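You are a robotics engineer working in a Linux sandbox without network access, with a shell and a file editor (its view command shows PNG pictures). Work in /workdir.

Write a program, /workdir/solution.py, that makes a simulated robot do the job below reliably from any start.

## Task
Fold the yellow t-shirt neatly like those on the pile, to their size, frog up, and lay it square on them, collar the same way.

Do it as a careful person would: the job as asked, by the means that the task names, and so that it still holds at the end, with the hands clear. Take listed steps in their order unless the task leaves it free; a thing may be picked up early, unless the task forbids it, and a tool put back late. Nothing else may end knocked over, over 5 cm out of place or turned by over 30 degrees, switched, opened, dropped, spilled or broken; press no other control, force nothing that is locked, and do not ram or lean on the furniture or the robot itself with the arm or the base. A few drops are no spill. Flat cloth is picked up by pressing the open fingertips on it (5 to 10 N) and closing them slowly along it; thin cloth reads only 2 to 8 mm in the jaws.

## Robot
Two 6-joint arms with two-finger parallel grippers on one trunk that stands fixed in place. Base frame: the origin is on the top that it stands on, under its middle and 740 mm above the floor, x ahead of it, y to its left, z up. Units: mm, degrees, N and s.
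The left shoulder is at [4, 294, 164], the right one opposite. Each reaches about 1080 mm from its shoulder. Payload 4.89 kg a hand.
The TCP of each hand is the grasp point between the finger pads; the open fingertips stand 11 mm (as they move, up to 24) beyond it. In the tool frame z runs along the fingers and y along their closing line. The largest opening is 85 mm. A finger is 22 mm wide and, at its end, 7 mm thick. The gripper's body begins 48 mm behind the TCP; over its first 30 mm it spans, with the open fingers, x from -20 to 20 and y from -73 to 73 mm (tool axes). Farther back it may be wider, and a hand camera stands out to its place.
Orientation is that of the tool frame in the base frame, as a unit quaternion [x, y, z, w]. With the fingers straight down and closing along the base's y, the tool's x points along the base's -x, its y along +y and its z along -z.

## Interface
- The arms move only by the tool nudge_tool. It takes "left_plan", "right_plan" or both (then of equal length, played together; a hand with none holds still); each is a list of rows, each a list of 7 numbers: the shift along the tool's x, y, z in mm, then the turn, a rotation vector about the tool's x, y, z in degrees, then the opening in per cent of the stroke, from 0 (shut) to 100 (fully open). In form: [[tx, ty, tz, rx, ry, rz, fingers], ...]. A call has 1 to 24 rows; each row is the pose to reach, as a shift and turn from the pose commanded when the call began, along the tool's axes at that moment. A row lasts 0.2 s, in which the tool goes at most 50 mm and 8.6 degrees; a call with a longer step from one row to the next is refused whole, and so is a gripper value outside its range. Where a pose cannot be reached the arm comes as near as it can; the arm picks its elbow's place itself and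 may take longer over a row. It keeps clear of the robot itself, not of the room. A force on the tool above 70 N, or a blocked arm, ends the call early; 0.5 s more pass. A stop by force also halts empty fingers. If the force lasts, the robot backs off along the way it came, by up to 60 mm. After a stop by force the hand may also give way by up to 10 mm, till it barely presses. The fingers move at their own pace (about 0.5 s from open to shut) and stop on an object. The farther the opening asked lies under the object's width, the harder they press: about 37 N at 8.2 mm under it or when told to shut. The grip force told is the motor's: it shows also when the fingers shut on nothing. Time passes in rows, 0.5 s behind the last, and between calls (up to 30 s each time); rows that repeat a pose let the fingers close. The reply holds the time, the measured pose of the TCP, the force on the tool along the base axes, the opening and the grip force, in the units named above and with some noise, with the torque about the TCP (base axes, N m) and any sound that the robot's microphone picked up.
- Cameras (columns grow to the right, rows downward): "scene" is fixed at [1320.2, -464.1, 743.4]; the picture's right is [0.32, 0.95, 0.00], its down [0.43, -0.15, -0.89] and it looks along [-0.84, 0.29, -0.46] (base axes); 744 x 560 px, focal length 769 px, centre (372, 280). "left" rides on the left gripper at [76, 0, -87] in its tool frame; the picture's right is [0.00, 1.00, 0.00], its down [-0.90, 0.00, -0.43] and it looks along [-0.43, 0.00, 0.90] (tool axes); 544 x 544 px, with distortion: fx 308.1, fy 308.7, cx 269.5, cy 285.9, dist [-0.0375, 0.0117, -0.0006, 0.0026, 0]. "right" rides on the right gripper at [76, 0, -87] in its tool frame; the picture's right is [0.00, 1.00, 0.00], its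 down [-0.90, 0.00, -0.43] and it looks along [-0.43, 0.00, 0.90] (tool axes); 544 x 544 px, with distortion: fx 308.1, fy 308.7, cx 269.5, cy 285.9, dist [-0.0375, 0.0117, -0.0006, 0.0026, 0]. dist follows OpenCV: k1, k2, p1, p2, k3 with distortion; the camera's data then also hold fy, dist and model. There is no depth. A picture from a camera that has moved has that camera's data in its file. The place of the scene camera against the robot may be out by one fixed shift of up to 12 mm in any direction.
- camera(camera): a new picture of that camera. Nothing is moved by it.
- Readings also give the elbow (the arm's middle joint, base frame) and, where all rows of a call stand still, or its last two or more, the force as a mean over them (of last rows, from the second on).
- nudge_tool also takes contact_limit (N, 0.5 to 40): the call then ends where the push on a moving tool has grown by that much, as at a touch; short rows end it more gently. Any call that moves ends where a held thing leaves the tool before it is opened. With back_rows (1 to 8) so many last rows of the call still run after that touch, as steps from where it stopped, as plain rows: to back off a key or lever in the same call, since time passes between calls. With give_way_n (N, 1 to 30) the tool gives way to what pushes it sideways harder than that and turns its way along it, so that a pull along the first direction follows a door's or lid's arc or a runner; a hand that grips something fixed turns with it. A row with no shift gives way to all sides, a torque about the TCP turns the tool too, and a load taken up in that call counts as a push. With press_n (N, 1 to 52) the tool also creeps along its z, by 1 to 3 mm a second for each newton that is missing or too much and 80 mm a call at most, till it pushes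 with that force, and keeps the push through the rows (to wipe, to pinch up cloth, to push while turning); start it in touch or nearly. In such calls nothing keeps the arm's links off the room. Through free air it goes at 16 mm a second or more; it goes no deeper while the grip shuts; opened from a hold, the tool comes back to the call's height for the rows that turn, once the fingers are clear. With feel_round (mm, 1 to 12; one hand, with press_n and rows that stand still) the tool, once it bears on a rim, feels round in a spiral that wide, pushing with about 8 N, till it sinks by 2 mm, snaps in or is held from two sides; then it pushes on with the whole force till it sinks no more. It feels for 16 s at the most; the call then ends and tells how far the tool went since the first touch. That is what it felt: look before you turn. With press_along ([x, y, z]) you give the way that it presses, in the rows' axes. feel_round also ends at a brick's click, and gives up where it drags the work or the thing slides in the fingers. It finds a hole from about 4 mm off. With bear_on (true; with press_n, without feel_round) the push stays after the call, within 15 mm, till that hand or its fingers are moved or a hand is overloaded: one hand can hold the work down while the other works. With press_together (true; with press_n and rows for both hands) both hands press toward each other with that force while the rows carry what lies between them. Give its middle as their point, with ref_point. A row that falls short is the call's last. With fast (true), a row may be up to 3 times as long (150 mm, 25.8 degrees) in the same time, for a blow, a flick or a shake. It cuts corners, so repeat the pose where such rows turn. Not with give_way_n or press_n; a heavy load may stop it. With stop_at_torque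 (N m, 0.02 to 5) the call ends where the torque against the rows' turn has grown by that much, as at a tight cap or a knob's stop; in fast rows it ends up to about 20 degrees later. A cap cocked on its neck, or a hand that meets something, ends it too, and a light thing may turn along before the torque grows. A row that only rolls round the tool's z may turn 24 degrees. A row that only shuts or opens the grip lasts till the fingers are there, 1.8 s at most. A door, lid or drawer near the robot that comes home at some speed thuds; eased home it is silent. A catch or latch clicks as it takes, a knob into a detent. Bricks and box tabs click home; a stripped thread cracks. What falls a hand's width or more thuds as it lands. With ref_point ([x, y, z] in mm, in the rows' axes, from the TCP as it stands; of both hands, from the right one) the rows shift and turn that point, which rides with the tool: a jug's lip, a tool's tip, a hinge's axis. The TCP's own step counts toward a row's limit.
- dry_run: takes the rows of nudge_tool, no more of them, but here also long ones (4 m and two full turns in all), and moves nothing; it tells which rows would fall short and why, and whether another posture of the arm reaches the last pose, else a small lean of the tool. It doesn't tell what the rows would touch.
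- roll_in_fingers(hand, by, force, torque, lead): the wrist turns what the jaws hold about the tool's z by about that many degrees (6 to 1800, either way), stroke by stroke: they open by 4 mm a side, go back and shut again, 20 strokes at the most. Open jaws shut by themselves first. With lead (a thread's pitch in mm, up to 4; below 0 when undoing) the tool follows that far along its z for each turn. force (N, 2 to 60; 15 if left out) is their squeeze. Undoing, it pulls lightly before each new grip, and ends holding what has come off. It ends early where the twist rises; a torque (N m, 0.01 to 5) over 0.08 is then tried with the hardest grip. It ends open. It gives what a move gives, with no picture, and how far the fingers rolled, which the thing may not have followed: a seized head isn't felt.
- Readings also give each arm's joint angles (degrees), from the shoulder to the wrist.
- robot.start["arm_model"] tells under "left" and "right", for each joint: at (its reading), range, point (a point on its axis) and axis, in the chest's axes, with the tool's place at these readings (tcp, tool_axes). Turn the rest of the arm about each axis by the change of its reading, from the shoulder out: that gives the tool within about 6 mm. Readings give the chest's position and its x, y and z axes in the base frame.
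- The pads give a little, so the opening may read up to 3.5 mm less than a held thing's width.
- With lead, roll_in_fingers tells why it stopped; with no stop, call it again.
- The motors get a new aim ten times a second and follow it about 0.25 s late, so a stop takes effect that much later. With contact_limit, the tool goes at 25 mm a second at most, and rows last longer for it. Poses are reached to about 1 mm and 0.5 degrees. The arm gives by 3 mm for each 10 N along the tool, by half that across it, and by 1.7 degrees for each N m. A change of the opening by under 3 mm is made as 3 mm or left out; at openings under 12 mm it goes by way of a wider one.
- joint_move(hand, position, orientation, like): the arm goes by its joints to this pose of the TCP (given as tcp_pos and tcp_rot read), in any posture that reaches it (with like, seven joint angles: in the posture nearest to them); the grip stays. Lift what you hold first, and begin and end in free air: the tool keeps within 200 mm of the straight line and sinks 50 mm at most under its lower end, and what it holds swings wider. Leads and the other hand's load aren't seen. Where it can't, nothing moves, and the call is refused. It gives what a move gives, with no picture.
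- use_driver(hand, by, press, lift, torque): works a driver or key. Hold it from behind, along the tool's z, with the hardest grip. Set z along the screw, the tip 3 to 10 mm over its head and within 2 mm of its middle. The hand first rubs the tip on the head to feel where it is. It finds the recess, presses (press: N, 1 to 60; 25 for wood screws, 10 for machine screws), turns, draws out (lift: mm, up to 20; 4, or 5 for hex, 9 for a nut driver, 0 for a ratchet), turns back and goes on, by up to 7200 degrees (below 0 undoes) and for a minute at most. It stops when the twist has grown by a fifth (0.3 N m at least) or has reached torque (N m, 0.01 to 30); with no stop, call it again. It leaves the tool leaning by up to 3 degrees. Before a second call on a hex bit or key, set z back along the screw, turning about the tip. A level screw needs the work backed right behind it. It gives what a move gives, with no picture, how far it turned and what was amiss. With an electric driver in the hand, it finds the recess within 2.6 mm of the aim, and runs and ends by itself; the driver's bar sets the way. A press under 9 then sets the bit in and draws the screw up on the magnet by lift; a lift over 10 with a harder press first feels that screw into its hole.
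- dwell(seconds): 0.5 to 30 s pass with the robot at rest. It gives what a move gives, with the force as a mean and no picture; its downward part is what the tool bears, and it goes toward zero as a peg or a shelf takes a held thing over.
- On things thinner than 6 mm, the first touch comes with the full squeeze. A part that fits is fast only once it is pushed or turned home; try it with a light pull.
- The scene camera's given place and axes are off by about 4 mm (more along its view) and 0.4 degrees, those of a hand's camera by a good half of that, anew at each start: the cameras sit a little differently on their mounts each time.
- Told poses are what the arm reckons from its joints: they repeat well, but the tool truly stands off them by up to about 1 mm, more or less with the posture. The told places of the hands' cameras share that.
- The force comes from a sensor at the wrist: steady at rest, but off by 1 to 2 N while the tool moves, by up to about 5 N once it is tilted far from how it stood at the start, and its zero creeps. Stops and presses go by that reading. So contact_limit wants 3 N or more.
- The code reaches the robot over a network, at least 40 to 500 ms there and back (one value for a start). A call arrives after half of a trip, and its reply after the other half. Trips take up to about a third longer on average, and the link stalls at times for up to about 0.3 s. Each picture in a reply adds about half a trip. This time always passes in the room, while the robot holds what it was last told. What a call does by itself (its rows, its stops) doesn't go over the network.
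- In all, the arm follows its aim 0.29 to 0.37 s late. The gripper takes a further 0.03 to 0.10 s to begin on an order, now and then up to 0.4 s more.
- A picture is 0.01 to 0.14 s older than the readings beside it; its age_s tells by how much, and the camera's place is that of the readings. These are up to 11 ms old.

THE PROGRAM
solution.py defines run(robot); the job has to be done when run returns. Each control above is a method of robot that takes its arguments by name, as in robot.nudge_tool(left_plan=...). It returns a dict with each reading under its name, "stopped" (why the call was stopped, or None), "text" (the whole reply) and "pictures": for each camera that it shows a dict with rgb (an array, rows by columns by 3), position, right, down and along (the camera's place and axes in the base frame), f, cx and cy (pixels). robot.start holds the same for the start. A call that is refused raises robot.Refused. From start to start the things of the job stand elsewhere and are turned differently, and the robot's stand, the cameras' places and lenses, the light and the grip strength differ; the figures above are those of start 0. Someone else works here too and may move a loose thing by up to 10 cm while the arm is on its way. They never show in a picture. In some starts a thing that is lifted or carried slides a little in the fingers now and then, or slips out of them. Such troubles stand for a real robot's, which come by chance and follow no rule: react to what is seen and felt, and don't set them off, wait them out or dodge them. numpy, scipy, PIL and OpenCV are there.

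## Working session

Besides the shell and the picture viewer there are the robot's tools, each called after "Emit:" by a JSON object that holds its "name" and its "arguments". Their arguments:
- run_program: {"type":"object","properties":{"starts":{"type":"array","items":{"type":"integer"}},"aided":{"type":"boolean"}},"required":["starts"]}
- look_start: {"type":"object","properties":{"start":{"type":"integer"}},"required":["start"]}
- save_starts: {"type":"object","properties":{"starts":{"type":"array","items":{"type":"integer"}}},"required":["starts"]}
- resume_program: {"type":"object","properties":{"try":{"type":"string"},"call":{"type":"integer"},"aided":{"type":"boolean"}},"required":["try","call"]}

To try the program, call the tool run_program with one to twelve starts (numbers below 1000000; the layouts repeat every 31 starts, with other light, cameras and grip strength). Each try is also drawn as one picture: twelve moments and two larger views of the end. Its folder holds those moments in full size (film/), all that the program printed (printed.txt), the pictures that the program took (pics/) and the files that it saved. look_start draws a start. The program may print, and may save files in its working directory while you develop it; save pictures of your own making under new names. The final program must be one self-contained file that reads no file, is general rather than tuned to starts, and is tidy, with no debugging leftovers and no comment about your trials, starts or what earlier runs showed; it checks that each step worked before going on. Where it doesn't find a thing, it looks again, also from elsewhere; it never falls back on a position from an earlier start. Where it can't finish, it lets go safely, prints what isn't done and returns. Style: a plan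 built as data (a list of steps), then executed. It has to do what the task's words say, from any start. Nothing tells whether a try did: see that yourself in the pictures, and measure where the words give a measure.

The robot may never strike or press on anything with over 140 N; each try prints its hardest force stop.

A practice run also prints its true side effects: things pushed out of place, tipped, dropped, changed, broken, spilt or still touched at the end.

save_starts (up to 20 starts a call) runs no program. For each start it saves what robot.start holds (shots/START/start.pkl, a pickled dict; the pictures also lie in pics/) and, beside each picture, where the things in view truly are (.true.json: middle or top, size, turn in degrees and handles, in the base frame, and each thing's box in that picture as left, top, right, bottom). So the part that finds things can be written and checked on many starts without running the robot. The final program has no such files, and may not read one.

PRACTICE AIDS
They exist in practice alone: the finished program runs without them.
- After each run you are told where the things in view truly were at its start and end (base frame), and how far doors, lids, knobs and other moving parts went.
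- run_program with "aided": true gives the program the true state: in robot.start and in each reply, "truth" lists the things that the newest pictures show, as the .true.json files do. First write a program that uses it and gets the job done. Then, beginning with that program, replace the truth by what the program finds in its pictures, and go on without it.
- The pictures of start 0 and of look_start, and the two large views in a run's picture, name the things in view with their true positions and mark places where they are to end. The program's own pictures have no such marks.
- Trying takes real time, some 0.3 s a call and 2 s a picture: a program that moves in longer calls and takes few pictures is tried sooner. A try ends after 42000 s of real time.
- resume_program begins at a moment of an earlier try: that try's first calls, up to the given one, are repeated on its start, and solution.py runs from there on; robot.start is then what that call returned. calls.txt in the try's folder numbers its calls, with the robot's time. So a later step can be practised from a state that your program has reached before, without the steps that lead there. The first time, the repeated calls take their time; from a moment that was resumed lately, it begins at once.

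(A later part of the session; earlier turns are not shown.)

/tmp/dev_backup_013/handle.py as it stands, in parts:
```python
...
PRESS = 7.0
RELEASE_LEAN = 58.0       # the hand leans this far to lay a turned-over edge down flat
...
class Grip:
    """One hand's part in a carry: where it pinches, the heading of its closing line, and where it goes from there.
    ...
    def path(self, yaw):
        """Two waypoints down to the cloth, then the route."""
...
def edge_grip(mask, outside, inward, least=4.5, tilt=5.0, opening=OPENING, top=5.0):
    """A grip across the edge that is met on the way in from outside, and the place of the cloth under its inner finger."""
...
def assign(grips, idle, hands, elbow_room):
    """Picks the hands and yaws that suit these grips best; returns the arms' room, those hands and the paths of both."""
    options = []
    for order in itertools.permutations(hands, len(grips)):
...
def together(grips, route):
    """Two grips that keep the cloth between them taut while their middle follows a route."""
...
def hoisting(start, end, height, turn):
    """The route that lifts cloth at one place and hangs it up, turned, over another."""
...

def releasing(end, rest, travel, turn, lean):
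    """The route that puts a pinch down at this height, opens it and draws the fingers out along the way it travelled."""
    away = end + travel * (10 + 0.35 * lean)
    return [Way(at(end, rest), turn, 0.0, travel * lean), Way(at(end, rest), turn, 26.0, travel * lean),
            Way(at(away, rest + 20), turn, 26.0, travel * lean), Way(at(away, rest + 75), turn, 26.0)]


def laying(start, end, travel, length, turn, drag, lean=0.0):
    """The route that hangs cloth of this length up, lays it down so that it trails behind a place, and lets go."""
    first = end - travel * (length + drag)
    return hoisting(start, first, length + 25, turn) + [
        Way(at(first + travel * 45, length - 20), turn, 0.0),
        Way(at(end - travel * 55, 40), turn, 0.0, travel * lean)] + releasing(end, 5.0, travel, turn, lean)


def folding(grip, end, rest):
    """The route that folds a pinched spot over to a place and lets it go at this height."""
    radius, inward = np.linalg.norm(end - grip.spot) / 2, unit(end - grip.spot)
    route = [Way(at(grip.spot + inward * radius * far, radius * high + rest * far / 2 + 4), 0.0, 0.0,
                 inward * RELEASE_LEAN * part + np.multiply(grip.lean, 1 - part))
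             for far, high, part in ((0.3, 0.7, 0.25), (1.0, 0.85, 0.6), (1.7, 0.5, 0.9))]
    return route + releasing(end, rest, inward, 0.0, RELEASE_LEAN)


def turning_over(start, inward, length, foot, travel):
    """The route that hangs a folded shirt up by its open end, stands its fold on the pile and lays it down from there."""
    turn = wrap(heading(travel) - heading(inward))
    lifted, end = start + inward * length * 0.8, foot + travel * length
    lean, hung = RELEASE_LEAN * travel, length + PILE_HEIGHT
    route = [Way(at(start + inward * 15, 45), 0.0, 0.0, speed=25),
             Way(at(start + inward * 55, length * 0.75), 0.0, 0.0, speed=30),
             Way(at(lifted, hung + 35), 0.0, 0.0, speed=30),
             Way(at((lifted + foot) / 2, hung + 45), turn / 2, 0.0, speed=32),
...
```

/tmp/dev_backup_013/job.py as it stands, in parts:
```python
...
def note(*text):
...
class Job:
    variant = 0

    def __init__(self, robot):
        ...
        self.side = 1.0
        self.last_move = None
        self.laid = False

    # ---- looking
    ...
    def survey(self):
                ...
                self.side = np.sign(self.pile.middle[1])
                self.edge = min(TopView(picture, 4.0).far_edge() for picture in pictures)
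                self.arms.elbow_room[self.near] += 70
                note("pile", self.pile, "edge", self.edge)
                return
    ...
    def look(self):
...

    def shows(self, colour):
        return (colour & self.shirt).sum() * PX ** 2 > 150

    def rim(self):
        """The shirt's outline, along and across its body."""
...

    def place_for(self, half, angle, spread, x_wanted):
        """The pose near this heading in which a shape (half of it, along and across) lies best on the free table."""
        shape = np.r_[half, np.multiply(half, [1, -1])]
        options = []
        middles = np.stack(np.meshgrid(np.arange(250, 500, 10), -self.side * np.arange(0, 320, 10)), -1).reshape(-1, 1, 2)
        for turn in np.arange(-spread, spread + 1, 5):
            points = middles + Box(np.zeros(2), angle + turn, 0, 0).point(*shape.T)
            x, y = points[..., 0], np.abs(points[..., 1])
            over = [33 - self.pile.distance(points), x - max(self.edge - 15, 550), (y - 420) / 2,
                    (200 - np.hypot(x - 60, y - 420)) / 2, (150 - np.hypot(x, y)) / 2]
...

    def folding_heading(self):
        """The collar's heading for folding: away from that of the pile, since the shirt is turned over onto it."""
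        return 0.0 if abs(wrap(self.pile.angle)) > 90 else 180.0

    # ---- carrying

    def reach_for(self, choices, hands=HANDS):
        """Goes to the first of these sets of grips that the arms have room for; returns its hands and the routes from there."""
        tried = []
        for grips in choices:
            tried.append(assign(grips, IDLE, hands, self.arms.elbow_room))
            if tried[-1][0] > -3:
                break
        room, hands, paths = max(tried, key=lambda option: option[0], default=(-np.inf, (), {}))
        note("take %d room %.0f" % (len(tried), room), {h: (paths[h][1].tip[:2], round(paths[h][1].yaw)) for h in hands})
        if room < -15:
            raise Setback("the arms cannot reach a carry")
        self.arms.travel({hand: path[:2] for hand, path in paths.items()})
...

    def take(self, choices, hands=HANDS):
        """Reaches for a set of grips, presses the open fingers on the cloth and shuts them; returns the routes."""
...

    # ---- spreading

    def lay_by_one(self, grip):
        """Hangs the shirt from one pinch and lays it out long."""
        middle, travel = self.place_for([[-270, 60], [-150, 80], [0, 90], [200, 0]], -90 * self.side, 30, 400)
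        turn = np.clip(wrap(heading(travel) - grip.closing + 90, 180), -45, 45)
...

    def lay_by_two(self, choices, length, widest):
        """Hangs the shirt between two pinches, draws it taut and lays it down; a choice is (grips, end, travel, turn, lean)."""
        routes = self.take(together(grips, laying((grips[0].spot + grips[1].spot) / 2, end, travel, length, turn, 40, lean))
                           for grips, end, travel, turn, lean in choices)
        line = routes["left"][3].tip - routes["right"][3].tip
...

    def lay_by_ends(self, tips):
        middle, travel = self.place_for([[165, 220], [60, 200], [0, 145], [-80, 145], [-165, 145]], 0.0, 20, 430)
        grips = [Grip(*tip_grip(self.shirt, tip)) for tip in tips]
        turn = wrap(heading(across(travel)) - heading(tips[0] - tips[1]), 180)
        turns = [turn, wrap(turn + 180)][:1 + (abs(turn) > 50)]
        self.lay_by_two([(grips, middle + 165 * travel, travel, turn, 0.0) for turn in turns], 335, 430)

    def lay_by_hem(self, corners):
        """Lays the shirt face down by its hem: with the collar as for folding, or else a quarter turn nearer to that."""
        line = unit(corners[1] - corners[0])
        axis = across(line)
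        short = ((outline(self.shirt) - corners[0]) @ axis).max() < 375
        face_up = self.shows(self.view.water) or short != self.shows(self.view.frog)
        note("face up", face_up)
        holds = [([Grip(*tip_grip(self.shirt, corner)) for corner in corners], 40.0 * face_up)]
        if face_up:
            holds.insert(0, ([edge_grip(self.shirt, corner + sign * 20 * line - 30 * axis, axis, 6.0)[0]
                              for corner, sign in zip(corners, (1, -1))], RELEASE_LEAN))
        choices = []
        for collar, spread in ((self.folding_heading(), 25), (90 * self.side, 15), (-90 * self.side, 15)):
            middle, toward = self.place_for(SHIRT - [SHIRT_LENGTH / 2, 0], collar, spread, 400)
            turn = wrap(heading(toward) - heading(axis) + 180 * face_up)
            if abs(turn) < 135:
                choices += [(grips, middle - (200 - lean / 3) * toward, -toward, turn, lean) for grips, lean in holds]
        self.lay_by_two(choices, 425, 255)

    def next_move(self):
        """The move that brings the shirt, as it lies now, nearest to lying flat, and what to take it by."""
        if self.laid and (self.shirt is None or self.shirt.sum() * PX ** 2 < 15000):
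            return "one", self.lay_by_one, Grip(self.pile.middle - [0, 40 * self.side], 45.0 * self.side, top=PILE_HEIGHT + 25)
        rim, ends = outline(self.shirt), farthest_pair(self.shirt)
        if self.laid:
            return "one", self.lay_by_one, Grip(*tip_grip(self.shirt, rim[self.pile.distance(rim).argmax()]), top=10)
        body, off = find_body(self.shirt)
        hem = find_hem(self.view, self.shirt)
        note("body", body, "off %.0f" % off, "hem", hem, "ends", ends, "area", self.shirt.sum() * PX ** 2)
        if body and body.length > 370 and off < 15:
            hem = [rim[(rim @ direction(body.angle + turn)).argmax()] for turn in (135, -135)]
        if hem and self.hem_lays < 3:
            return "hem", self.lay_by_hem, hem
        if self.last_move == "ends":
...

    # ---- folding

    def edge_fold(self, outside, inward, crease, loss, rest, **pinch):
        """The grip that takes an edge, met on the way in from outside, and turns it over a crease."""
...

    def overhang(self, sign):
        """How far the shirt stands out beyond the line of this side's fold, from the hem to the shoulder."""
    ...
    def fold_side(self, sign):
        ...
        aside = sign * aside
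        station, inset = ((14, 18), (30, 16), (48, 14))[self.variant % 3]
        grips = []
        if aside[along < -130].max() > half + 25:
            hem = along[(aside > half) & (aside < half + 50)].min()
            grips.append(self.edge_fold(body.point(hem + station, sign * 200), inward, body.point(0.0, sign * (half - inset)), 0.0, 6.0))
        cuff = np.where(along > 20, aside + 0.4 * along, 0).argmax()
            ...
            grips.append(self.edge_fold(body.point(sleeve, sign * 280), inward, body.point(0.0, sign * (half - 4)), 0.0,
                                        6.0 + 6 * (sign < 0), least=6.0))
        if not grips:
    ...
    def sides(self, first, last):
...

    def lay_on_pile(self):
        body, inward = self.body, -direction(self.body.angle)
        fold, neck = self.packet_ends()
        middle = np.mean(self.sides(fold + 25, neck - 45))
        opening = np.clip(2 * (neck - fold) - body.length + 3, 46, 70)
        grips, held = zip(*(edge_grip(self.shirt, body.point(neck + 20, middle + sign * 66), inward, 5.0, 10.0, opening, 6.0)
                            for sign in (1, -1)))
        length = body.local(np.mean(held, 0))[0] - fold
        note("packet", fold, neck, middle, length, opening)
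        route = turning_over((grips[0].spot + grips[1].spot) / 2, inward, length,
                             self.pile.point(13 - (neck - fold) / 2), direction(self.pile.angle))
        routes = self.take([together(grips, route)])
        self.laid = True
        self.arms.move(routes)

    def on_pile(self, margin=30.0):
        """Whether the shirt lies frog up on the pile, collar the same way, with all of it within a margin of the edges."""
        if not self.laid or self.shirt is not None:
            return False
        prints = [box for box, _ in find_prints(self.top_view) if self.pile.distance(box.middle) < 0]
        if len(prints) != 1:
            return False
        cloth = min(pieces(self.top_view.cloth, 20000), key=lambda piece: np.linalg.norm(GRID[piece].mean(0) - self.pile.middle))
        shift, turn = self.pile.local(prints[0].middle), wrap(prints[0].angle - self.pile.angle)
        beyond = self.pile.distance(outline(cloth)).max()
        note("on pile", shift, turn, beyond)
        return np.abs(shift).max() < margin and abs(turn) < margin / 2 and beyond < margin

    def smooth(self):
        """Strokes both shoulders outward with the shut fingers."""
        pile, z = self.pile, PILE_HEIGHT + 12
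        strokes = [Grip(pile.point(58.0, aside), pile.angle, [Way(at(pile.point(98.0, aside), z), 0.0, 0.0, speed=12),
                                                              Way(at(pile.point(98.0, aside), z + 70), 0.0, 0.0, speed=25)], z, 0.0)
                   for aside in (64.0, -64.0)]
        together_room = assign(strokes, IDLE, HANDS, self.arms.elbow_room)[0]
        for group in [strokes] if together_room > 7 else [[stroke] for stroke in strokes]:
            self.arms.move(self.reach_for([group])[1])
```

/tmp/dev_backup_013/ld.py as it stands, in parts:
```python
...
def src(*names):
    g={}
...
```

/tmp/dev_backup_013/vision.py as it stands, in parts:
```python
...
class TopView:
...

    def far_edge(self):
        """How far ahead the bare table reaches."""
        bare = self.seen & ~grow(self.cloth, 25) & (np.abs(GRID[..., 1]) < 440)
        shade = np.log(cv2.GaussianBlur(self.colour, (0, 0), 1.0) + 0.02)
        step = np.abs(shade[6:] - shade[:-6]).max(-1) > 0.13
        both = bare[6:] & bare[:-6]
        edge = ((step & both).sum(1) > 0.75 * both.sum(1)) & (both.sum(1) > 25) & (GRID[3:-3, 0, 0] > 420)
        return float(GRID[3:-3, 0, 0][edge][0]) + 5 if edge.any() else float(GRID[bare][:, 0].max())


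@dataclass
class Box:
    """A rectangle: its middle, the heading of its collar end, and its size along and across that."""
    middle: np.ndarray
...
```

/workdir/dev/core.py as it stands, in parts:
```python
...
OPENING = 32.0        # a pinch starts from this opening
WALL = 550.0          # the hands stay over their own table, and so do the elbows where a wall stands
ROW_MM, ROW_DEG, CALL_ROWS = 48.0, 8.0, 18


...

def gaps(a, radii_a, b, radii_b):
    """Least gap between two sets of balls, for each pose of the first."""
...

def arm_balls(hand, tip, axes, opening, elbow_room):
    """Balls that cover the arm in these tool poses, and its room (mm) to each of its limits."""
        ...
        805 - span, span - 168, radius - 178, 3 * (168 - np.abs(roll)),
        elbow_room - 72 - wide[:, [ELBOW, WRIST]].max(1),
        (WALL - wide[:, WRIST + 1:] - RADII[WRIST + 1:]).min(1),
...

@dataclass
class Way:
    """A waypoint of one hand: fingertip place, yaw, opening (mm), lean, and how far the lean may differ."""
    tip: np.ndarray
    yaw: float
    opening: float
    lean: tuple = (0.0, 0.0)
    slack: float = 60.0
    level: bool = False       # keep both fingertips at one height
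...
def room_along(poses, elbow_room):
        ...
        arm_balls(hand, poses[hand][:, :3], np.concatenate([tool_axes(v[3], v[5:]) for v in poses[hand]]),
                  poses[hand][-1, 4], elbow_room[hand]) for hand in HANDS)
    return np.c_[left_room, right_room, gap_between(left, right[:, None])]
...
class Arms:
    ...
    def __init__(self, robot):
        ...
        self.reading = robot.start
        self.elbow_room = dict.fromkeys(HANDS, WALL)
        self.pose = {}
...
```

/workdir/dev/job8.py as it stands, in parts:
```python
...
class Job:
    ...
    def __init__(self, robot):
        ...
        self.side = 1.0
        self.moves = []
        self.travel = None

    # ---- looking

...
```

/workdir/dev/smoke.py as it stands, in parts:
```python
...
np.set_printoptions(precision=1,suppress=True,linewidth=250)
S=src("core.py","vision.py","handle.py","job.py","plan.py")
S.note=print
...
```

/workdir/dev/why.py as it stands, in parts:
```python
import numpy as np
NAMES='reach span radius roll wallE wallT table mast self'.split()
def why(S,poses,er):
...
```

View /workdir/view/a.png

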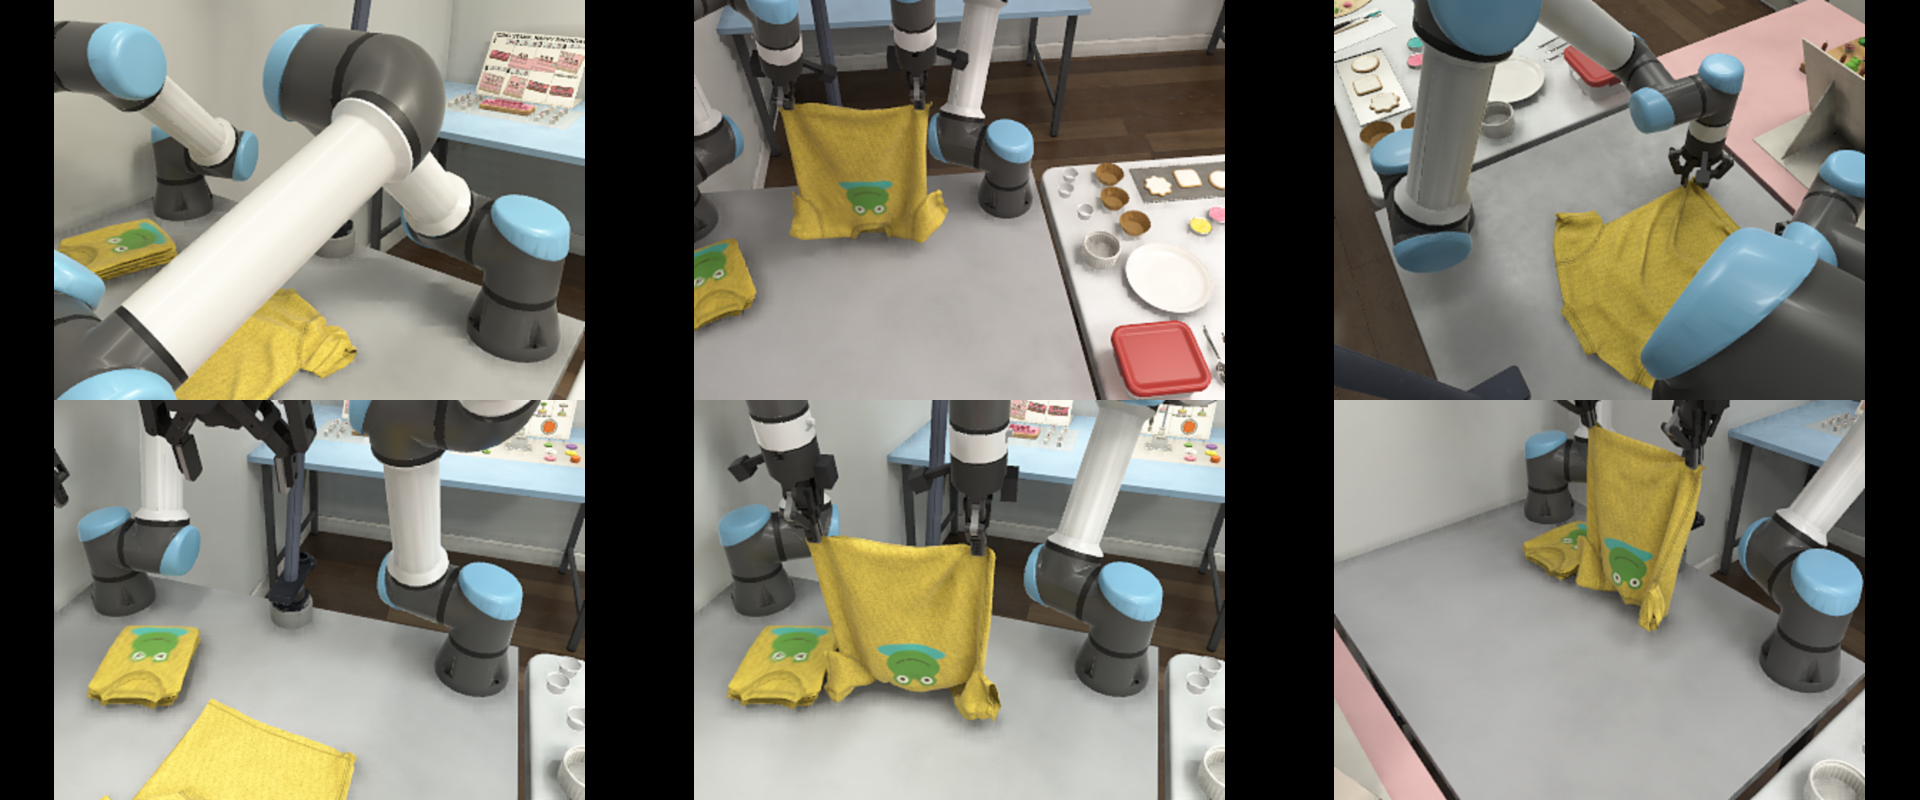

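```bash
cd /workdir; python3 - <<'E'
import sys; sys.path.insert(0,'dev')
from ld import *
import numpy as np
S=src('core.py','vision.py')
for d in sorted(glob.glob('runs/013_*')+glob.glob('runs/008_*')):
    o=[]
    for g in sorted(glob.glob(d+'/pics/00[1-4]_*.png')):
        if 'scene' in g: continue
        v=S.TopView(load(g),4.); e=v.far_edge()
        m=v.seen&(S.GRID[...,0]>e+20)&(np.abs(S.GRID[...,1])<300)
        o.append((e,int(m.sum()),round(float(np.median(v.colour[m].mean(-1))),2) if m.any() else None,np.percentile(v.colour[m].mean(-1),[10,90]).round(2).tolist() if m.any() else None))
    print(d,o[:2])
E
```

```text
runs/008_start0 [(649.0, 9766, 0.34, [0.31, 0.36]), (645.0, 9957, 0.34, [0.31, 0.68])]
runs/008_start1 [(707.0, 3213, 1.18, [1.1, 1.22]), (705.0, 4812, 1.09, [1.03, 1.12])]
runs/008_start10 [(639.0, 10694, 0.39, [0.35, 0.43]), (793.0, 0, None, None)]
runs/008_start15 [(705.0, 3312, 1.19, [1.11, 1.22]), (707.0, 4690, 1.13, [1.07, 1.16])]
runs/008_start18 [(645.0, 10025, 0.37, [0.33, 0.39]), (645.0, 6746, 0.35, [0.33, 0.68])]
runs/008_start21 [(703.0, 3441, 1.18, [1.09, 1.21]), (699.0, 5309, 1.09, [1.04, 1.12])]
runs/008_start22 [(701.0, 3498, 1.15, [1.07, 1.18]), (707.0, 4695, 1.13, [1.09, 1.17])]
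runs/008_start26 [(543.0, 22815, 0.55, [0.49, 0.62]), (549.0, 21876, 0.47, [0.39, 0.79])]
runs/008_start27 [(689.0, 6127, 0.41, [0.37, 0.43]), (693.0, 5788, 0.41, [0.36, 0.44])]
runs/008_start3 [(643.0, 10255, 0.39, [0.35, 0.44]), (798.0, 0, None, None)]
runs/008_start5 [(597.0, 15346, 0.39, [0.35, 0.43]), (597.0, 15115, 0.38, [0.34, 0.82])]
runs/008_start6 [(645.0, 10126, 0.38, [0.35, 0.41]), (651.0, 9489, 0.37, [0.33, 0.8])]
runs/013_start31 [(643.0, 10320, 0.49, [0.42, 0.54]), (798.0, 0, None, None)]
runs/013_start32 [(707.0, 4660, 1.13, [0.97, 1.19]), (703.0, 4940, 1.05, [1.01, 1.09])]
runs/013_start33 [(705.0, 3365, 1.17, [1.07, 1.22]), (707.0, 4690, 1.14, [1.08, 1.19])]
runs/013_start34 [(649.0, 9858, 0.42, [0.37, 0.44]), (647.0, 9822, 0.39, [0.35, 0.71])]
runs/013_start38 [(547.0, 22213, 0.46, [0.42, 0.54]), (549.0, 22243, 0.42, [0.36, 0.78])]
runs/013_start40 [(643.0, 10188, 0.46, [0.41, 0.48]), (791.0, 0, None, None)]
runs/013_start44 [(643.0, 10228, 0.38, [0.34, 0.45]), (798.0, 0, None, None)]
runs/013_start48 [(703.0, 3416, 1.17, [1.08, 1.21]), (705.0, 4878, 1.1, [1.06, 1.13])]
runs/013_start51 [(545.0, 22784, 0.43, [0.38, 0.49]), (545.0, 15828, 0.43, [0.32, 0.69])]
runs/013_start53 [(701.0, 5122, 1.16, [1.02, 1.22]), (703.0, 5000, 1.14, [1.09, 1.18])]
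runs/013_start57 [(551.0, 21741, 0.54, [0.44, 0.62]), (543.0, 15967, 0.53, [0.36, 0.74])]
runs/013_start61 [(709.0, 3154, 1.11, [1.01, 1.14]), (705.0, 4795, 1.23, [1.19, 1.28])]
```

```bash
cd /workdir; for f in runs/013_*/log.txt; do echo == $f; grep -E "^(face up|place|take|flat\?)" $f | awk '/^face up False/{p=1} /^face up True/{p=0} p' | sed 's/np.float64//g; s/array//g; s/\([0-9]\.[0-9]\)[0-9]*/\1/g' | grep -A5 "^face" | grep -v "^--" | awk '/^face/{n=0} /^place/{n++; if(n>1) next} {print}' | grep -v ^face | cut -c1-150 | head -9; done
```

```text
== runs/013_start31/log.txt
place [400. -20.] 0.0
take 1 room 9 {'left': (([303.4,  29.3]), -34), 'right': (([ 361.9, -247.5]), 61)}
flat? Box(middle=([422.4, -18.7]), angle=(0.5), length=(436.0), width=(319.2)) off 3.6 sleeves -248.3 213.6
== runs/013_start32/log.txt
place [400.  70.] 180.0
take 1 room 9 {'right': (([550.8, -64.1]), -76), 'left': (([562.7, 200.6]), 45)}
flat? Box(middle=([390.6,  82.3]), angle=(178.0), length=(409.9), width=(299.9)) off 9.6 sleeves -178.8 182.1
place [400.  70.] 180.0
take 1 room 11 {'right': (([576.8, -61.6]), -72), 'left': (([586.4, 201.3]), 31)}
flat? Box(middle=([392.8,  77.6]), angle=(-178.9), length=(414.3), width=(282.1)) off 10.9 sleeves -165.9 162.3
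== runs/013_start33/log.txt
place [410.  40.] 180.0
take 1 room 12 {'right': (([574.5, -97.6]), -45), 'left': (([565.7, 178.8]), 53)}
flat? Box(middle=([416.7,  33.2]), angle=(-177.8), length=(410.6), width=(313.1)) off 5.4 sleeves -196.5 202.4
place [400.  50.] 180.0
take 1 room 13 {'right': (([609.5, -95.9]), -38), 'left': (([600.9, 178. ]), 47)}
flat? Box(middle=([404.9,  46.5]), angle=(179.8), length=(407.5), width=(310.4)) off 5.6 sleeves -197.4 204.7
place [410.  40.] 180.0
take 1 room 13 {'right': (([ 593.3, -105.5]), -42), 'left': (([581. , 175.7]), 53)}
flat? Box(middle=([408. ,  34.1]), angle=(-178.2), length=(412.3), width=(317.6)) off 4.8 sleeves -231.2 214.5
== runs/013_start34/log.txt
== runs/013_start38/log.txt
place [340. -90.] 0.0
take 1 room 9 {'left': (([165.2,  37.3]), -87), 'right': (([ 155.6, -221.8]), 55)}
flat? Box(middle=([335.7, -93.7]), angle=(1.8), length=(404.7), width=(303.5)) off 2.5 sleeves -196.8 183.4
place [340. -90.] 0.0
take 1 room 10 {'left': (([131.9,  33.2]), -36), 'right': (([ 135.5, -228. ]), 60)}
flat? Box(middle=([346.8, -94. ]), angle=(-0.7), length=(428.0), width=(298.5)) off 3.2 sleeves -197.3 184.7
== runs/013_start40/log.txt
place [ 400. -150.] -15.0
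take 1 room 12 {'left': (([387.1,   8.8]), -56), 'right': (([ 342.3, -266.5]), 35)}
flat? Box(middle=([ 416.9, -152.7]), angle=(-15.2), length=(435.5), width=(311.4)) off 3.3 sleeves -180.6 198.9
== runs/013_start44/log.txt
== runs/013_start48/log.txt
place [440.  70.] 190.0
take 1 room 10 {'right': (([609.3, -23.7]), -40), 'left': (([563.6, 247.9]), 56)}
flat? Box(middle=([449.8,  78. ]), angle=(-172.1), length=(423.7), width=(307.9)) off 7.1 sleeves -165.9 183.4
== runs/013_start51/log.txt
place [340. -30.] 0.0
take 1 room 11 {'left': (([164.7, 100.8]), -46), 'right': (([ 169.9, -160.2]), 50)}
flat? Box(middle=([341.9, -42.6]), angle=(-3.7), length=(426.7), width=(308.8)) off 3.1 sleeves -187.4 210.9
== runs/013_start53/log.txt
place [420.  70.] 185.0
take 1 room 8 {'right': (([578.4, -48.7]), -18), 'left': (([569.5, 217.8]), 50)}
flat? Box(middle=([414.8,  69.7]), angle=(-175.2), length=(414.6), width=(301.4)) off 6.3 sleeves -156.4 184.7
place [410.  80.] 180.0
take 1 room 9 {'right': (([621.4, -32.7]), 0), 'left': (([598.1, 226.6]), 72)}
flat? Box(middle=([404.4,  77.9]), angle=(-180.0), length=(425.2), width=(301.1)) off 5.4 sleeves -176.0 183.9
== runs/013_start57/log.txt
place [ 300. -130.] -15.0
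take 1 room 10 {'left': (([342.6,  31.9]), -46), 'right': (([ 303.6, -229.8]), 13)}
flat? Box(middle=([ 323.1, -139.1]), angle=(-16.0), length=(436.4), width=(310.4)) off 3.3 sleeves -215.1 209.4
== runs/013_start61/log.txt
place [390.  50.] 175.0
take 1 room 13 {'right': (([ 533.7, -105.8]), -56), 'left': (([556.7, 173.8]), 75)}
flat? Box(middle=([393.6,  47.6]), angle=(174.5), length=(412.1), width=(311.5)) off 3.0 sleeves -210.2 202.3
place [390.  50.] 175.0
take 1 room 17 {'right': (([ 570.6, -112.4]), -74), 'left': (([596.2, 168.6]), 35)}
flat? Box(middle=([382.5,  45.7]), angle=(175.6), length=(411.0), width=(313.5)) off 3.4 sleeves -195.2 203.7
place [400.  60.] 175.0
take 1 room 11 {'right': (([ 547.4, -103. ]), -58), 'left': (([576.2, 177.7]), 16)}
flat? Box(middle=([395. ,  50.5]), angle=(177.9), length=(403.7), width=(317.1)) off 4.7 sleeves -218.7 184.9
```

```bash
cd /workdir/dev; python3 - <<'E'
def edit(name):
    global s,cur
    if cur: open(cur,'w').write(s)
    cur=name; s=open(name).read() if name else None
cur=None
def rep(a,b,n=1):
    global s
    assert s.count(a)==n,(s.count(a),a); s=s.replace(a,b)
def between(a,b,new):
    global s
    i=s.index(a); j=s.index(b,i) if b else len(s); s=s[:i]+new+s[j:]

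edit('core.py')
rep("WALL = 550.0          # the hands stay over their own table, and so do the elbows where a wall stands\n",
    "WALL = 550.0          # the hands stay over their own table, and so do the elbows where a wall stands\nLOW = 310.0           # what stands on a table ahead may be this high\n")
rep("def gaps(a,",'''@dataclass
class Space:
    """How far each elbow may go to its side, and how far ahead the arms may go low down."""
    side: dict
    front: float = 2000.0


def gaps(a,''')
rep("def arm_balls(hand, tip, axes, opening, elbow_room):","def arm_balls(hand, tip, axes, opening, space):")
rep("        elbow_room - 72 - wide","        np.maximum(space.front - balls[:, :, 0] - RADII, balls[:, :, 2] - RADII - LOW).min(1),\n        space.side[hand] - 72 - wide")
rep("self.elbow_room = dict.fromkeys(HANDS, WALL)","self.space = Space(dict.fromkeys(HANDS, WALL))")
s=s.replace("elbow_room[hand]","space").replace("elbow_room","space")

edit('why.py')
rep("roll wallE","roll front wallE"); rep("er[h]","er")

edit('vision.py')
between("    def far_edge(self):","\n\n@dataclass\nclass Box",'''    def far_edge(self):
        """How far ahead the bare table reaches."""
        bare = self.seen & ~grow(self.cloth, 25) & (np.abs(GRID[..., 1]) < 440)
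        shade = np.log(cv2.GaussianBlur(self.colour, (0, 0), 1.0) + 0.02)
        step = np.abs(shade[6:] - shade[:-6]).max(-1) > 0.13
        both = bare[6:] & bare[:-6]
        edge = ((step & both).sum(1) > 0.65 * both.sum(1)) & (both.sum(1) > 25) & (GRID[3:-3, 0, 0] > 420)
        return float(GRID[3:-3, 0, 0][edge][0]) + 5 if edge.any() else float(GRID[bare][:, 0].max())

    def shows_floor_beyond(self, edge):
        beyond = self.seen & (GRID[..., 0] > edge + 20) & (np.abs(GRID[..., 1]) < 300)
        return beyond.any() and np.median(self.colour[beyond]) < 0.8
''')

edit('handle.py')
s=s.replace("elbow_room","space")
between("def releasing(","def turning_over(",'''def releasing(end, rest, travel, turn, lean):
    """The route that puts a pinch down at this height, opens it and draws the fingers out along the way it travelled."""
    away = end + travel * (10 + 0.35 * lean)
    return [Way(at(end, rest), turn, 0.0, travel * lean), Way(at(end, rest), turn, 26.0, travel * lean),
            Way(at(away, rest + 20), turn, 26.0, travel * lean), Way(at(away, rest + 75), turn, 26.0, travel * lean * 0.6)]


def laying(start, end, travel, length, turn, drag):
    """The route that hangs cloth of this length up, lays it down so that it trails behind a place, and lets go."""
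    first = end - travel * (length + drag)
    return hoisting(start, first, length + 25, turn) + [
        Way(at(first + travel * 45, length - 20), turn, 0.0),
        Way(at(end - travel * 55, 40), turn, 0.0)] + releasing(end, 5.0, travel, turn, 0.0)


def folding(grip, end, rest):
    """The route that folds a pinched spot over to a place and lets it go at this height."""
    radius, inward = np.linalg.norm(end - grip.spot) / 2, unit(end - grip.spot)
    route = [Way(at(grip.spot + inward * radius * far, radius * high + rest * far / 2 + 4), 0.0, 0.0,
                 inward * RELEASE_LEAN * part + np.multiply(grip.lean, 1 - part))
             for far, high, part in ((0.3, 0.7, 0.25), (1.0, 0.85, 0.6), (1.7, 0.5, 0.9))]
    return route + releasing(end, rest, inward, 0.0, RELEASE_LEAN)


def sweeping(start, end, height):
    """The route that brushes down what stands up between two places, with the fingers trailing."""
    lean = 0.6 * RELEASE_LEAN * unit(end - start)
    return [Way(at(place, height + rise), 0.0, 26.0, lean, speed=speed)
            for place, rise, speed in ((start, 50, ROW_MM), (start, 0, ROW_MM), (end, 0, 30), (end, 65, ROW_MM))]


''')

edit('job.py')
s=s.replace("self.arms.elbow_room[self.near]","self.arms.space.side[self.near]").replace("self.arms.elbow_room","self.arms.space")
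rep("    variant = 0\n","    variant = dict(sweep=True, stroke=0, quick=False, opening=56.0)\n")
rep("        self.last_move = None\n        self.laid = False\n","        self.moves = []\n        self.weak_pinches = 0\n        self.laid = False\n")
rep("""                self.edge = min(TopView(picture, 4.0).far_edge() for picture in pictures)
""","""                views = [TopView(picture, 4.0) for picture in pictures]
                self.edge = min(view.far_edge() for view in views)
                if not any(view.shows_floor_beyond(self.edge) for view in views):
                    self.arms.space.front = self.edge + 85
""")
rep('note("pile", self.pile, "edge", self.edge)','note("pile", self.pile, "edge", self.edge, self.arms.space)')
between("    def shows(self, colour):","    def rim(self)",'''    def shows_print(self, hem):
        """Whether the print shows at its distance from the hem, which no flap from above reaches."""
        along = (GRID - hem[0]) @ across(unit(hem[1] - hem[0]))
        return ((self.view.water | self.view.frog) & self.shirt & (along > 180) & (along < 250)).sum() * PX ** 2 > 150

''')
between("    def place_for(","        options = []",'''    def place_for(self, half, angle, spread, x_wanted):
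        """The pose near this heading in which a shape lies best on the free table.

        The shape is given by half its outline: along, across, and how far each point must stay from the table's far edge."""
        along, aside, margin = np.r_[half, np.multiply(half, [1, -1, 1])].T
''')
rep("np.arange(250, 500, 10)","np.arange(250, 500, 5)")
rep(".point(*shape.T)",".point(along, aside)")
rep("x - max(self.edge - 15, 550),","2 * (x + margin - self.edge),")
between("    def folding_heading","    # ---- carrying",'''    def folding_heading(self):
        """The collar's heading for folding: away from that of the pile, since the shirt is turned over onto it."""
        return 0.0 if abs(wrap(self.pile.angle)) > 90 else 180.0

    def places(self, axis, turn_over=False):
        """Places for the spread shirt that the hands can turn it to from this axis, those nearest to the folding heading first.

        Yields the shirt's middle, the direction of its collar and the hands' turn."""
        shape = np.c_[SHIRT - [SHIRT_LENGTH / 2, 0], [20, 20, 20, -60, -60, 15, 5]]
        collars = [(self.folding_heading(), 25), (90 * self.side, 15), (-90 * self.side, 15), (self.folding_heading() + 180, 25)]
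        for collar, spread in collars[:3 + turn_over]:
            middle, toward = self.place_for(shape, collar, spread, 410)
            turn = wrap(heading(toward) - heading(axis) + 180 * turn_over)
            if abs(turn) < 135:
                yield middle, toward, turn

''')
between("    def take(self","    # ---- spreading",'''    def take(self, choices, hands=HANDS, force=PRESS, **pinch):
        """Reaches for a set of grips and pinches the cloth there; returns the routes."""
        hands, routes = self.reach_for(choices, hands)
        self.arms.pinch(hands, force, **pinch)
        if not all(self.arms.holds(hand) for hand in hands):
            raise Setback("a pinch came up empty")
        return routes

    def let_go(self):
        """Brings what the hands may hold down over the table, opens them and raises them."""
        ways = {hand: self.arms.here(hand) for hand in HANDS}
        carrying = [hand for hand, way in ways.items() if way.opening < 10 and way.tip[2] > 90]
        back = max([0.0] + [ways[hand].tip[0] - (self.edge - 150) for hand in carrying])
        paths = {}
        for hand, way in ways.items():
            over = way
            if hand in carrying:
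                over = replace(way, tip=way.tip - [back, 0, 0], slack=45)
                way = replace(over, tip=at(over.tip, 90))
            opened = replace(way, opening=max(way.opening, 50))
            paths[hand] = [over, way, opened, replace(opened, tip=at(way.tip, max(way.tip[2], 150)), lean=(0.0, 0.0), slack=45)]
        self.arms.send(self.arms.plan(paths)[0])

''')
rep("[[-270, 60], [-150, 80], [0, 90], [200, 0]]","[[-270, 60, 20], [-150, 80, 20], [0, 90, 20], [200, 0, 30]]")
rep("""a choice is (grips, end, travel, turn, lean).\"\"\"
        routes = self.take(together(grips, laying((grips[0].spot + grips[1].spot) / 2, end, travel, length, turn, 40, lean))
                           for grips, end, travel, turn, lean in choices)""",
"""a choice is (end, travel, turn).\"\"\"
        routes = self.take(together(grips, laying((grips[0].spot + grips[1].spot) / 2, end, travel, length, turn, 40))
                           for end, travel, turn in choices)""")
rep("def lay_by_two(self, choices, length, widest):","def lay_by_two(self, grips, choices, length, widest=0.0):")
between("    def lay_by_ends(","    # ---- folding",'''    def lay_by_ends(self, tips):
        middle, travel = self.place_for([[165, 220, 30], [60, 200, 30], [0, 145, 30], [-80, 145, 30], [-165, 145, 30]], 0.0, 20, 430)
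        turn = wrap(heading(across(travel)) - heading(tips[0] - tips[1]), 180)
        turns = [turn, wrap(turn + 180)][:1 + (abs(turn) > 50)]
        self.lay_by_two([Grip(*tip_grip(self.shirt, tip)) for tip in tips],
                        [(middle + 165 * travel, travel, turn) for turn in turns], 335, 430)

    def lay_by_hem(self, hem):
        """Lays the shirt out by its hem, which lets the shoulders and sleeves fall straight."""
        places = self.places(across(unit(hem[1] - hem[0])))
        self.lay_by_two([Grip(*tip_grip(self.shirt, corner)) for corner in hem],
                        ((middle - 218 * toward, -toward, turn) for middle, toward, turn in places), 425)

    def lay_by_top(self, hem):
        """Lays the shirt face down by its two upper corners, which lets the hem fall straight."""
        frame, rim = Box(np.mean(hem, 0), heading(hem[1] - hem[0]) + 90, 0, 0), outline(self.shirt)
        along, aside = frame.local(rim).T
        grips = [Grip(*tip_grip(self.shirt, rim[(along + 0.55 * sign * aside - 400 * (sign * aside < 110)).argmax()]))
                 for sign in (-1, 1)]
        length = frame.local((grips[0].spot + grips[1].spot) / 2)[0]
        places = self.places(across(unit(grips[1].spot - grips[0].spot)), self.shows_print(hem))
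        note("face up", self.shows_print(hem), "length", length)
        self.lay_by_two(grips, ((middle + (length - 200) * toward, toward, turn) for middle, toward, turn in places), length + 30)

    def next_move(self):
        """The move that brings the shirt, as it lies now, nearest to lying flat, and what to take it by."""
        if self.laid and (self.shirt is None or self.shirt.sum() * PX ** 2 < 15000):
            return "one", self.lay_by_one, Grip(self.pile.middle - [0, 40 * self.side], 45.0 * self.side, top=PILE_HEIGHT + 25)
        rim, ends = outline(self.shirt), farthest_pair(self.shirt)
        if self.laid:
            return "one", self.lay_by_one, Grip(*tip_grip(self.shirt, rim[self.pile.distance(rim).argmax()]), top=10)
        body, off = find_body(self.shirt)
        hem = find_hem(self.view, self.shirt)
        last = self.moves[-1] if self.moves else None
        note("body", body, "off %.0f" % off, "hem", hem, "ends", ends, "area", self.shirt.sum() * PX ** 2)
        if body and body.length > 370 and off < 15:
            hem = [rim[(rim @ direction(body.angle + turn)).argmax()] for turn in (135, -135)]
        if hem and self.moves.count("top") < 3 and self.moves[-3:] != ["turn"] * 3:
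            if self.shows_print(hem) or self.moves[-2:] == ["hem", "hem"]:
                return "top", self.lay_by_top, hem
            return "hem" if abs(wrap(heading(hem[1] - hem[0]) + 90 - self.folding_heading())) < 135 else "turn", self.lay_by_hem, hem
        if last == "ends":
            deepest = rim[np.abs((rim - ends[0]) @ across(unit(ends[1] - ends[0]))).argmax()]
            return "deepest", self.lay_by_ends, (deepest, rim[np.linalg.norm(rim - deepest, axis=1).argmax()])
        if last in ("one", "hem", "turn", "top") and not hem and np.linalg.norm(ends[0] - ends[1]) > 320:
            return "ends", self.lay_by_ends, ends
        tip = rim[np.linalg.norm(rim - GRID[self.shirt].mean(0), axis=1).argmax()]
        return "one", self.lay_by_one, Grip(*tip_grip(self.shirt, tip), top=10)

    def spread(self):
        name, move, hold = self.next_move()
        note("MOVE", name)
        self.moves = [] if name == "one" else self.moves
        self.moves.append("dropped")
        move(hold)
        self.moves[-1] = name

    def lies_flat(self):
        if self.laid or self.moves[-1] not in ("hem", "turn") or (self.view.frog & self.shirt).sum() * PX ** 2 > 150:
            return False
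        self.body, off = find_body(self.shirt)
        if self.body is None or abs(wrap(self.body.angle - self.folding_heading())) > 45:
            return False
        aside = self.rim()[1]
        note("flat?", self.body, "off %.1f" % off, "sleeves", aside.min(), aside.max())
        beyond = self.body.point(np.array([-1, -1, 1, 1]) * (self.body.length / 2 - 18), np.array([1, -1, 0.5, -0.5]) * 140)[:, 0] - self.edge
        return self.body.length > 421 and self.body.width > 288 and off < 12 and beyond.max() < -3

''')
between("    def edge_fold(","    def overhang(",'''    def edge_fold(self, outside, inward, crease, loss, rest, sweep=False, **pinch):
        """The grip that takes an edge, met on the way in from outside, and turns it over a crease."""
        grip, held = edge_grip(self.shirt, outside, inward, **pinch)
        depth = (crease - held) @ inward
        end = held + inward * (2 * depth - loss)
        brush = sweeping(held + inward * (depth + 8), end + inward * 40, rest + 8) if sweep else []
        return replace(grip, route=folding(grip, end, rest) + brush)

''')
rep("        station, inset = ((14, 18), (30, 16), (48, 14))[self.variant % 3]\n","")
rep("body.point(hem + station, sign * 200), inward, body.point(0.0, sign * (half - inset)), 0.0, 6.0))",
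    "body.point(hem + 30, sign * 200), inward, body.point(0.0, sign * (half - 16)), 0.0, 6.0,\n                                        self.variant['sweep']))")
rep("6.0 + 6 * (sign < 0), least=6.0))","6.0 + 6 * (sign < 0), self.variant['sweep'], least=6.0))")
between("    def lay_on_pile(",None,'''    def lay_on_pile(self):
        body, inward = self.body, -direction(self.body.angle)
        fold, neck = self.packet_ends()
        middle = np.mean(self.sides(fold + 25, neck - 45))
        opening = np.clip(2 * (neck - fold) - body.length + 10, self.variant['opening'], 66) + 9 * self.weak_pinches
        grips, held = zip(*(edge_grip(self.shirt, body.point(neck + 20, middle + sign * 66), inward, 6.0, 6.0, opening, 6.0)
                            for sign in (1, -1)))
        length = body.local(np.mean(held, 0))[0] - fold + opening / 4 - 12
        note("packet", fold, neck, middle, length, opening)
        route = turning_over((grips[0].spot + grips[1].spot) / 2, inward, length, self.pile.point(-115.0), direction(self.pile.angle))
        quick = self.variant['quick']
        routes = self.take([together(grips, route)], force=10.0, waits=3 + 3 * quick, quick=quick)
        if min(map(self.arms.width, HANDS)) < 4.5 - self.weak_pinches:
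            self.weak_pinches += 1
            raise Setback("a pinch missed some of the layers")
        self.laid, self.weak_pinches = True, 0
        self.arms.move(routes)

    def laid_print(self):
        """The folded shirt that the one print on top of the pile belongs to."""
        prints = [box for box, _ in find_prints(self.top_view) if self.pile.distance(box.middle) < 0]
        return prints[0] if len(prints) == 1 else None

    def on_pile(self, margin=45.0):
        """Whether the shirt lies frog up on the pile, collar the same way, with all of it within a margin of the edges."""
        laid = self.laid and self.shirt is None and self.laid_print()
        if not laid:
            return False
        cloth = min(pieces(self.top_view.cloth, 20000), key=lambda piece: np.linalg.norm(GRID[piece].mean(0) - self.pile.middle))
        shift, turn = self.pile.local(laid.middle), wrap(laid.angle - self.pile.angle)
        beyond = self.pile.distance(outline(cloth)).max()
        note("on pile", shift, turn, beyond)
        return np.abs(shift).max() < margin and abs(turn) < margin / 2 and beyond < margin

    def stroke(self, aside, lag):
        """The grip that strokes a shoulder, which lies short of its place by so much, toward the collar end."""
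        pile, z = self.pile, PILE_HEIGHT + (12, 9, 13)[self.variant['stroke']]
        start, end = pile.point(60.0 - lag, aside), pile.point(60.0 - lag + np.clip(lag + 14, 24, 42), aside)
        return Grip(start, pile.angle, [Way(at(end, z), 0.0, 0.0, speed=12), Way(at(end, z + 70), 0.0, 0.0, speed=25)], z, 0.0)

    def smooth(self):
        """Strokes the shoulders outward with the shut fingers till they lie on those of the pile."""
        for _ in range(4):
            laid = self.laid_print()
            if laid is None:
                return
            lags = {aside: 90 - self.pile.local(laid.point(90.0, aside))[0] for aside in (64.0, -64.0)}
            note("lags", lags)
            strokes = [self.stroke(aside, lag) for aside, lag in lags.items() if lag > 4]
            if not strokes:
                return
            at_once = assign(strokes, IDLE, HANDS, self.arms.space)[0] > 7
            for group in [strokes] if at_once else [[stroke] for stroke in strokes]:
                hands, routes = self.reach_for([group])
                if self.variant['stroke'] == 2:
                    rows = self.arms.plan({hand: routes[hand] for hand in hands}, 1)[0]
                    self.arms.send({hand: np.r_[[self.arms.pose[hand].vector()] * 5, rows[hand]] for hand in hands}, press_n=2.5)
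                    routes = {hand: route[1:] for hand, route in routes.items()}
                self.arms.move(routes)
            self.look()
''')
edit(None)
E
grep -n "last_move\|hem_lays\|shows(" job.py plan.py
```

```text
(no output)
```

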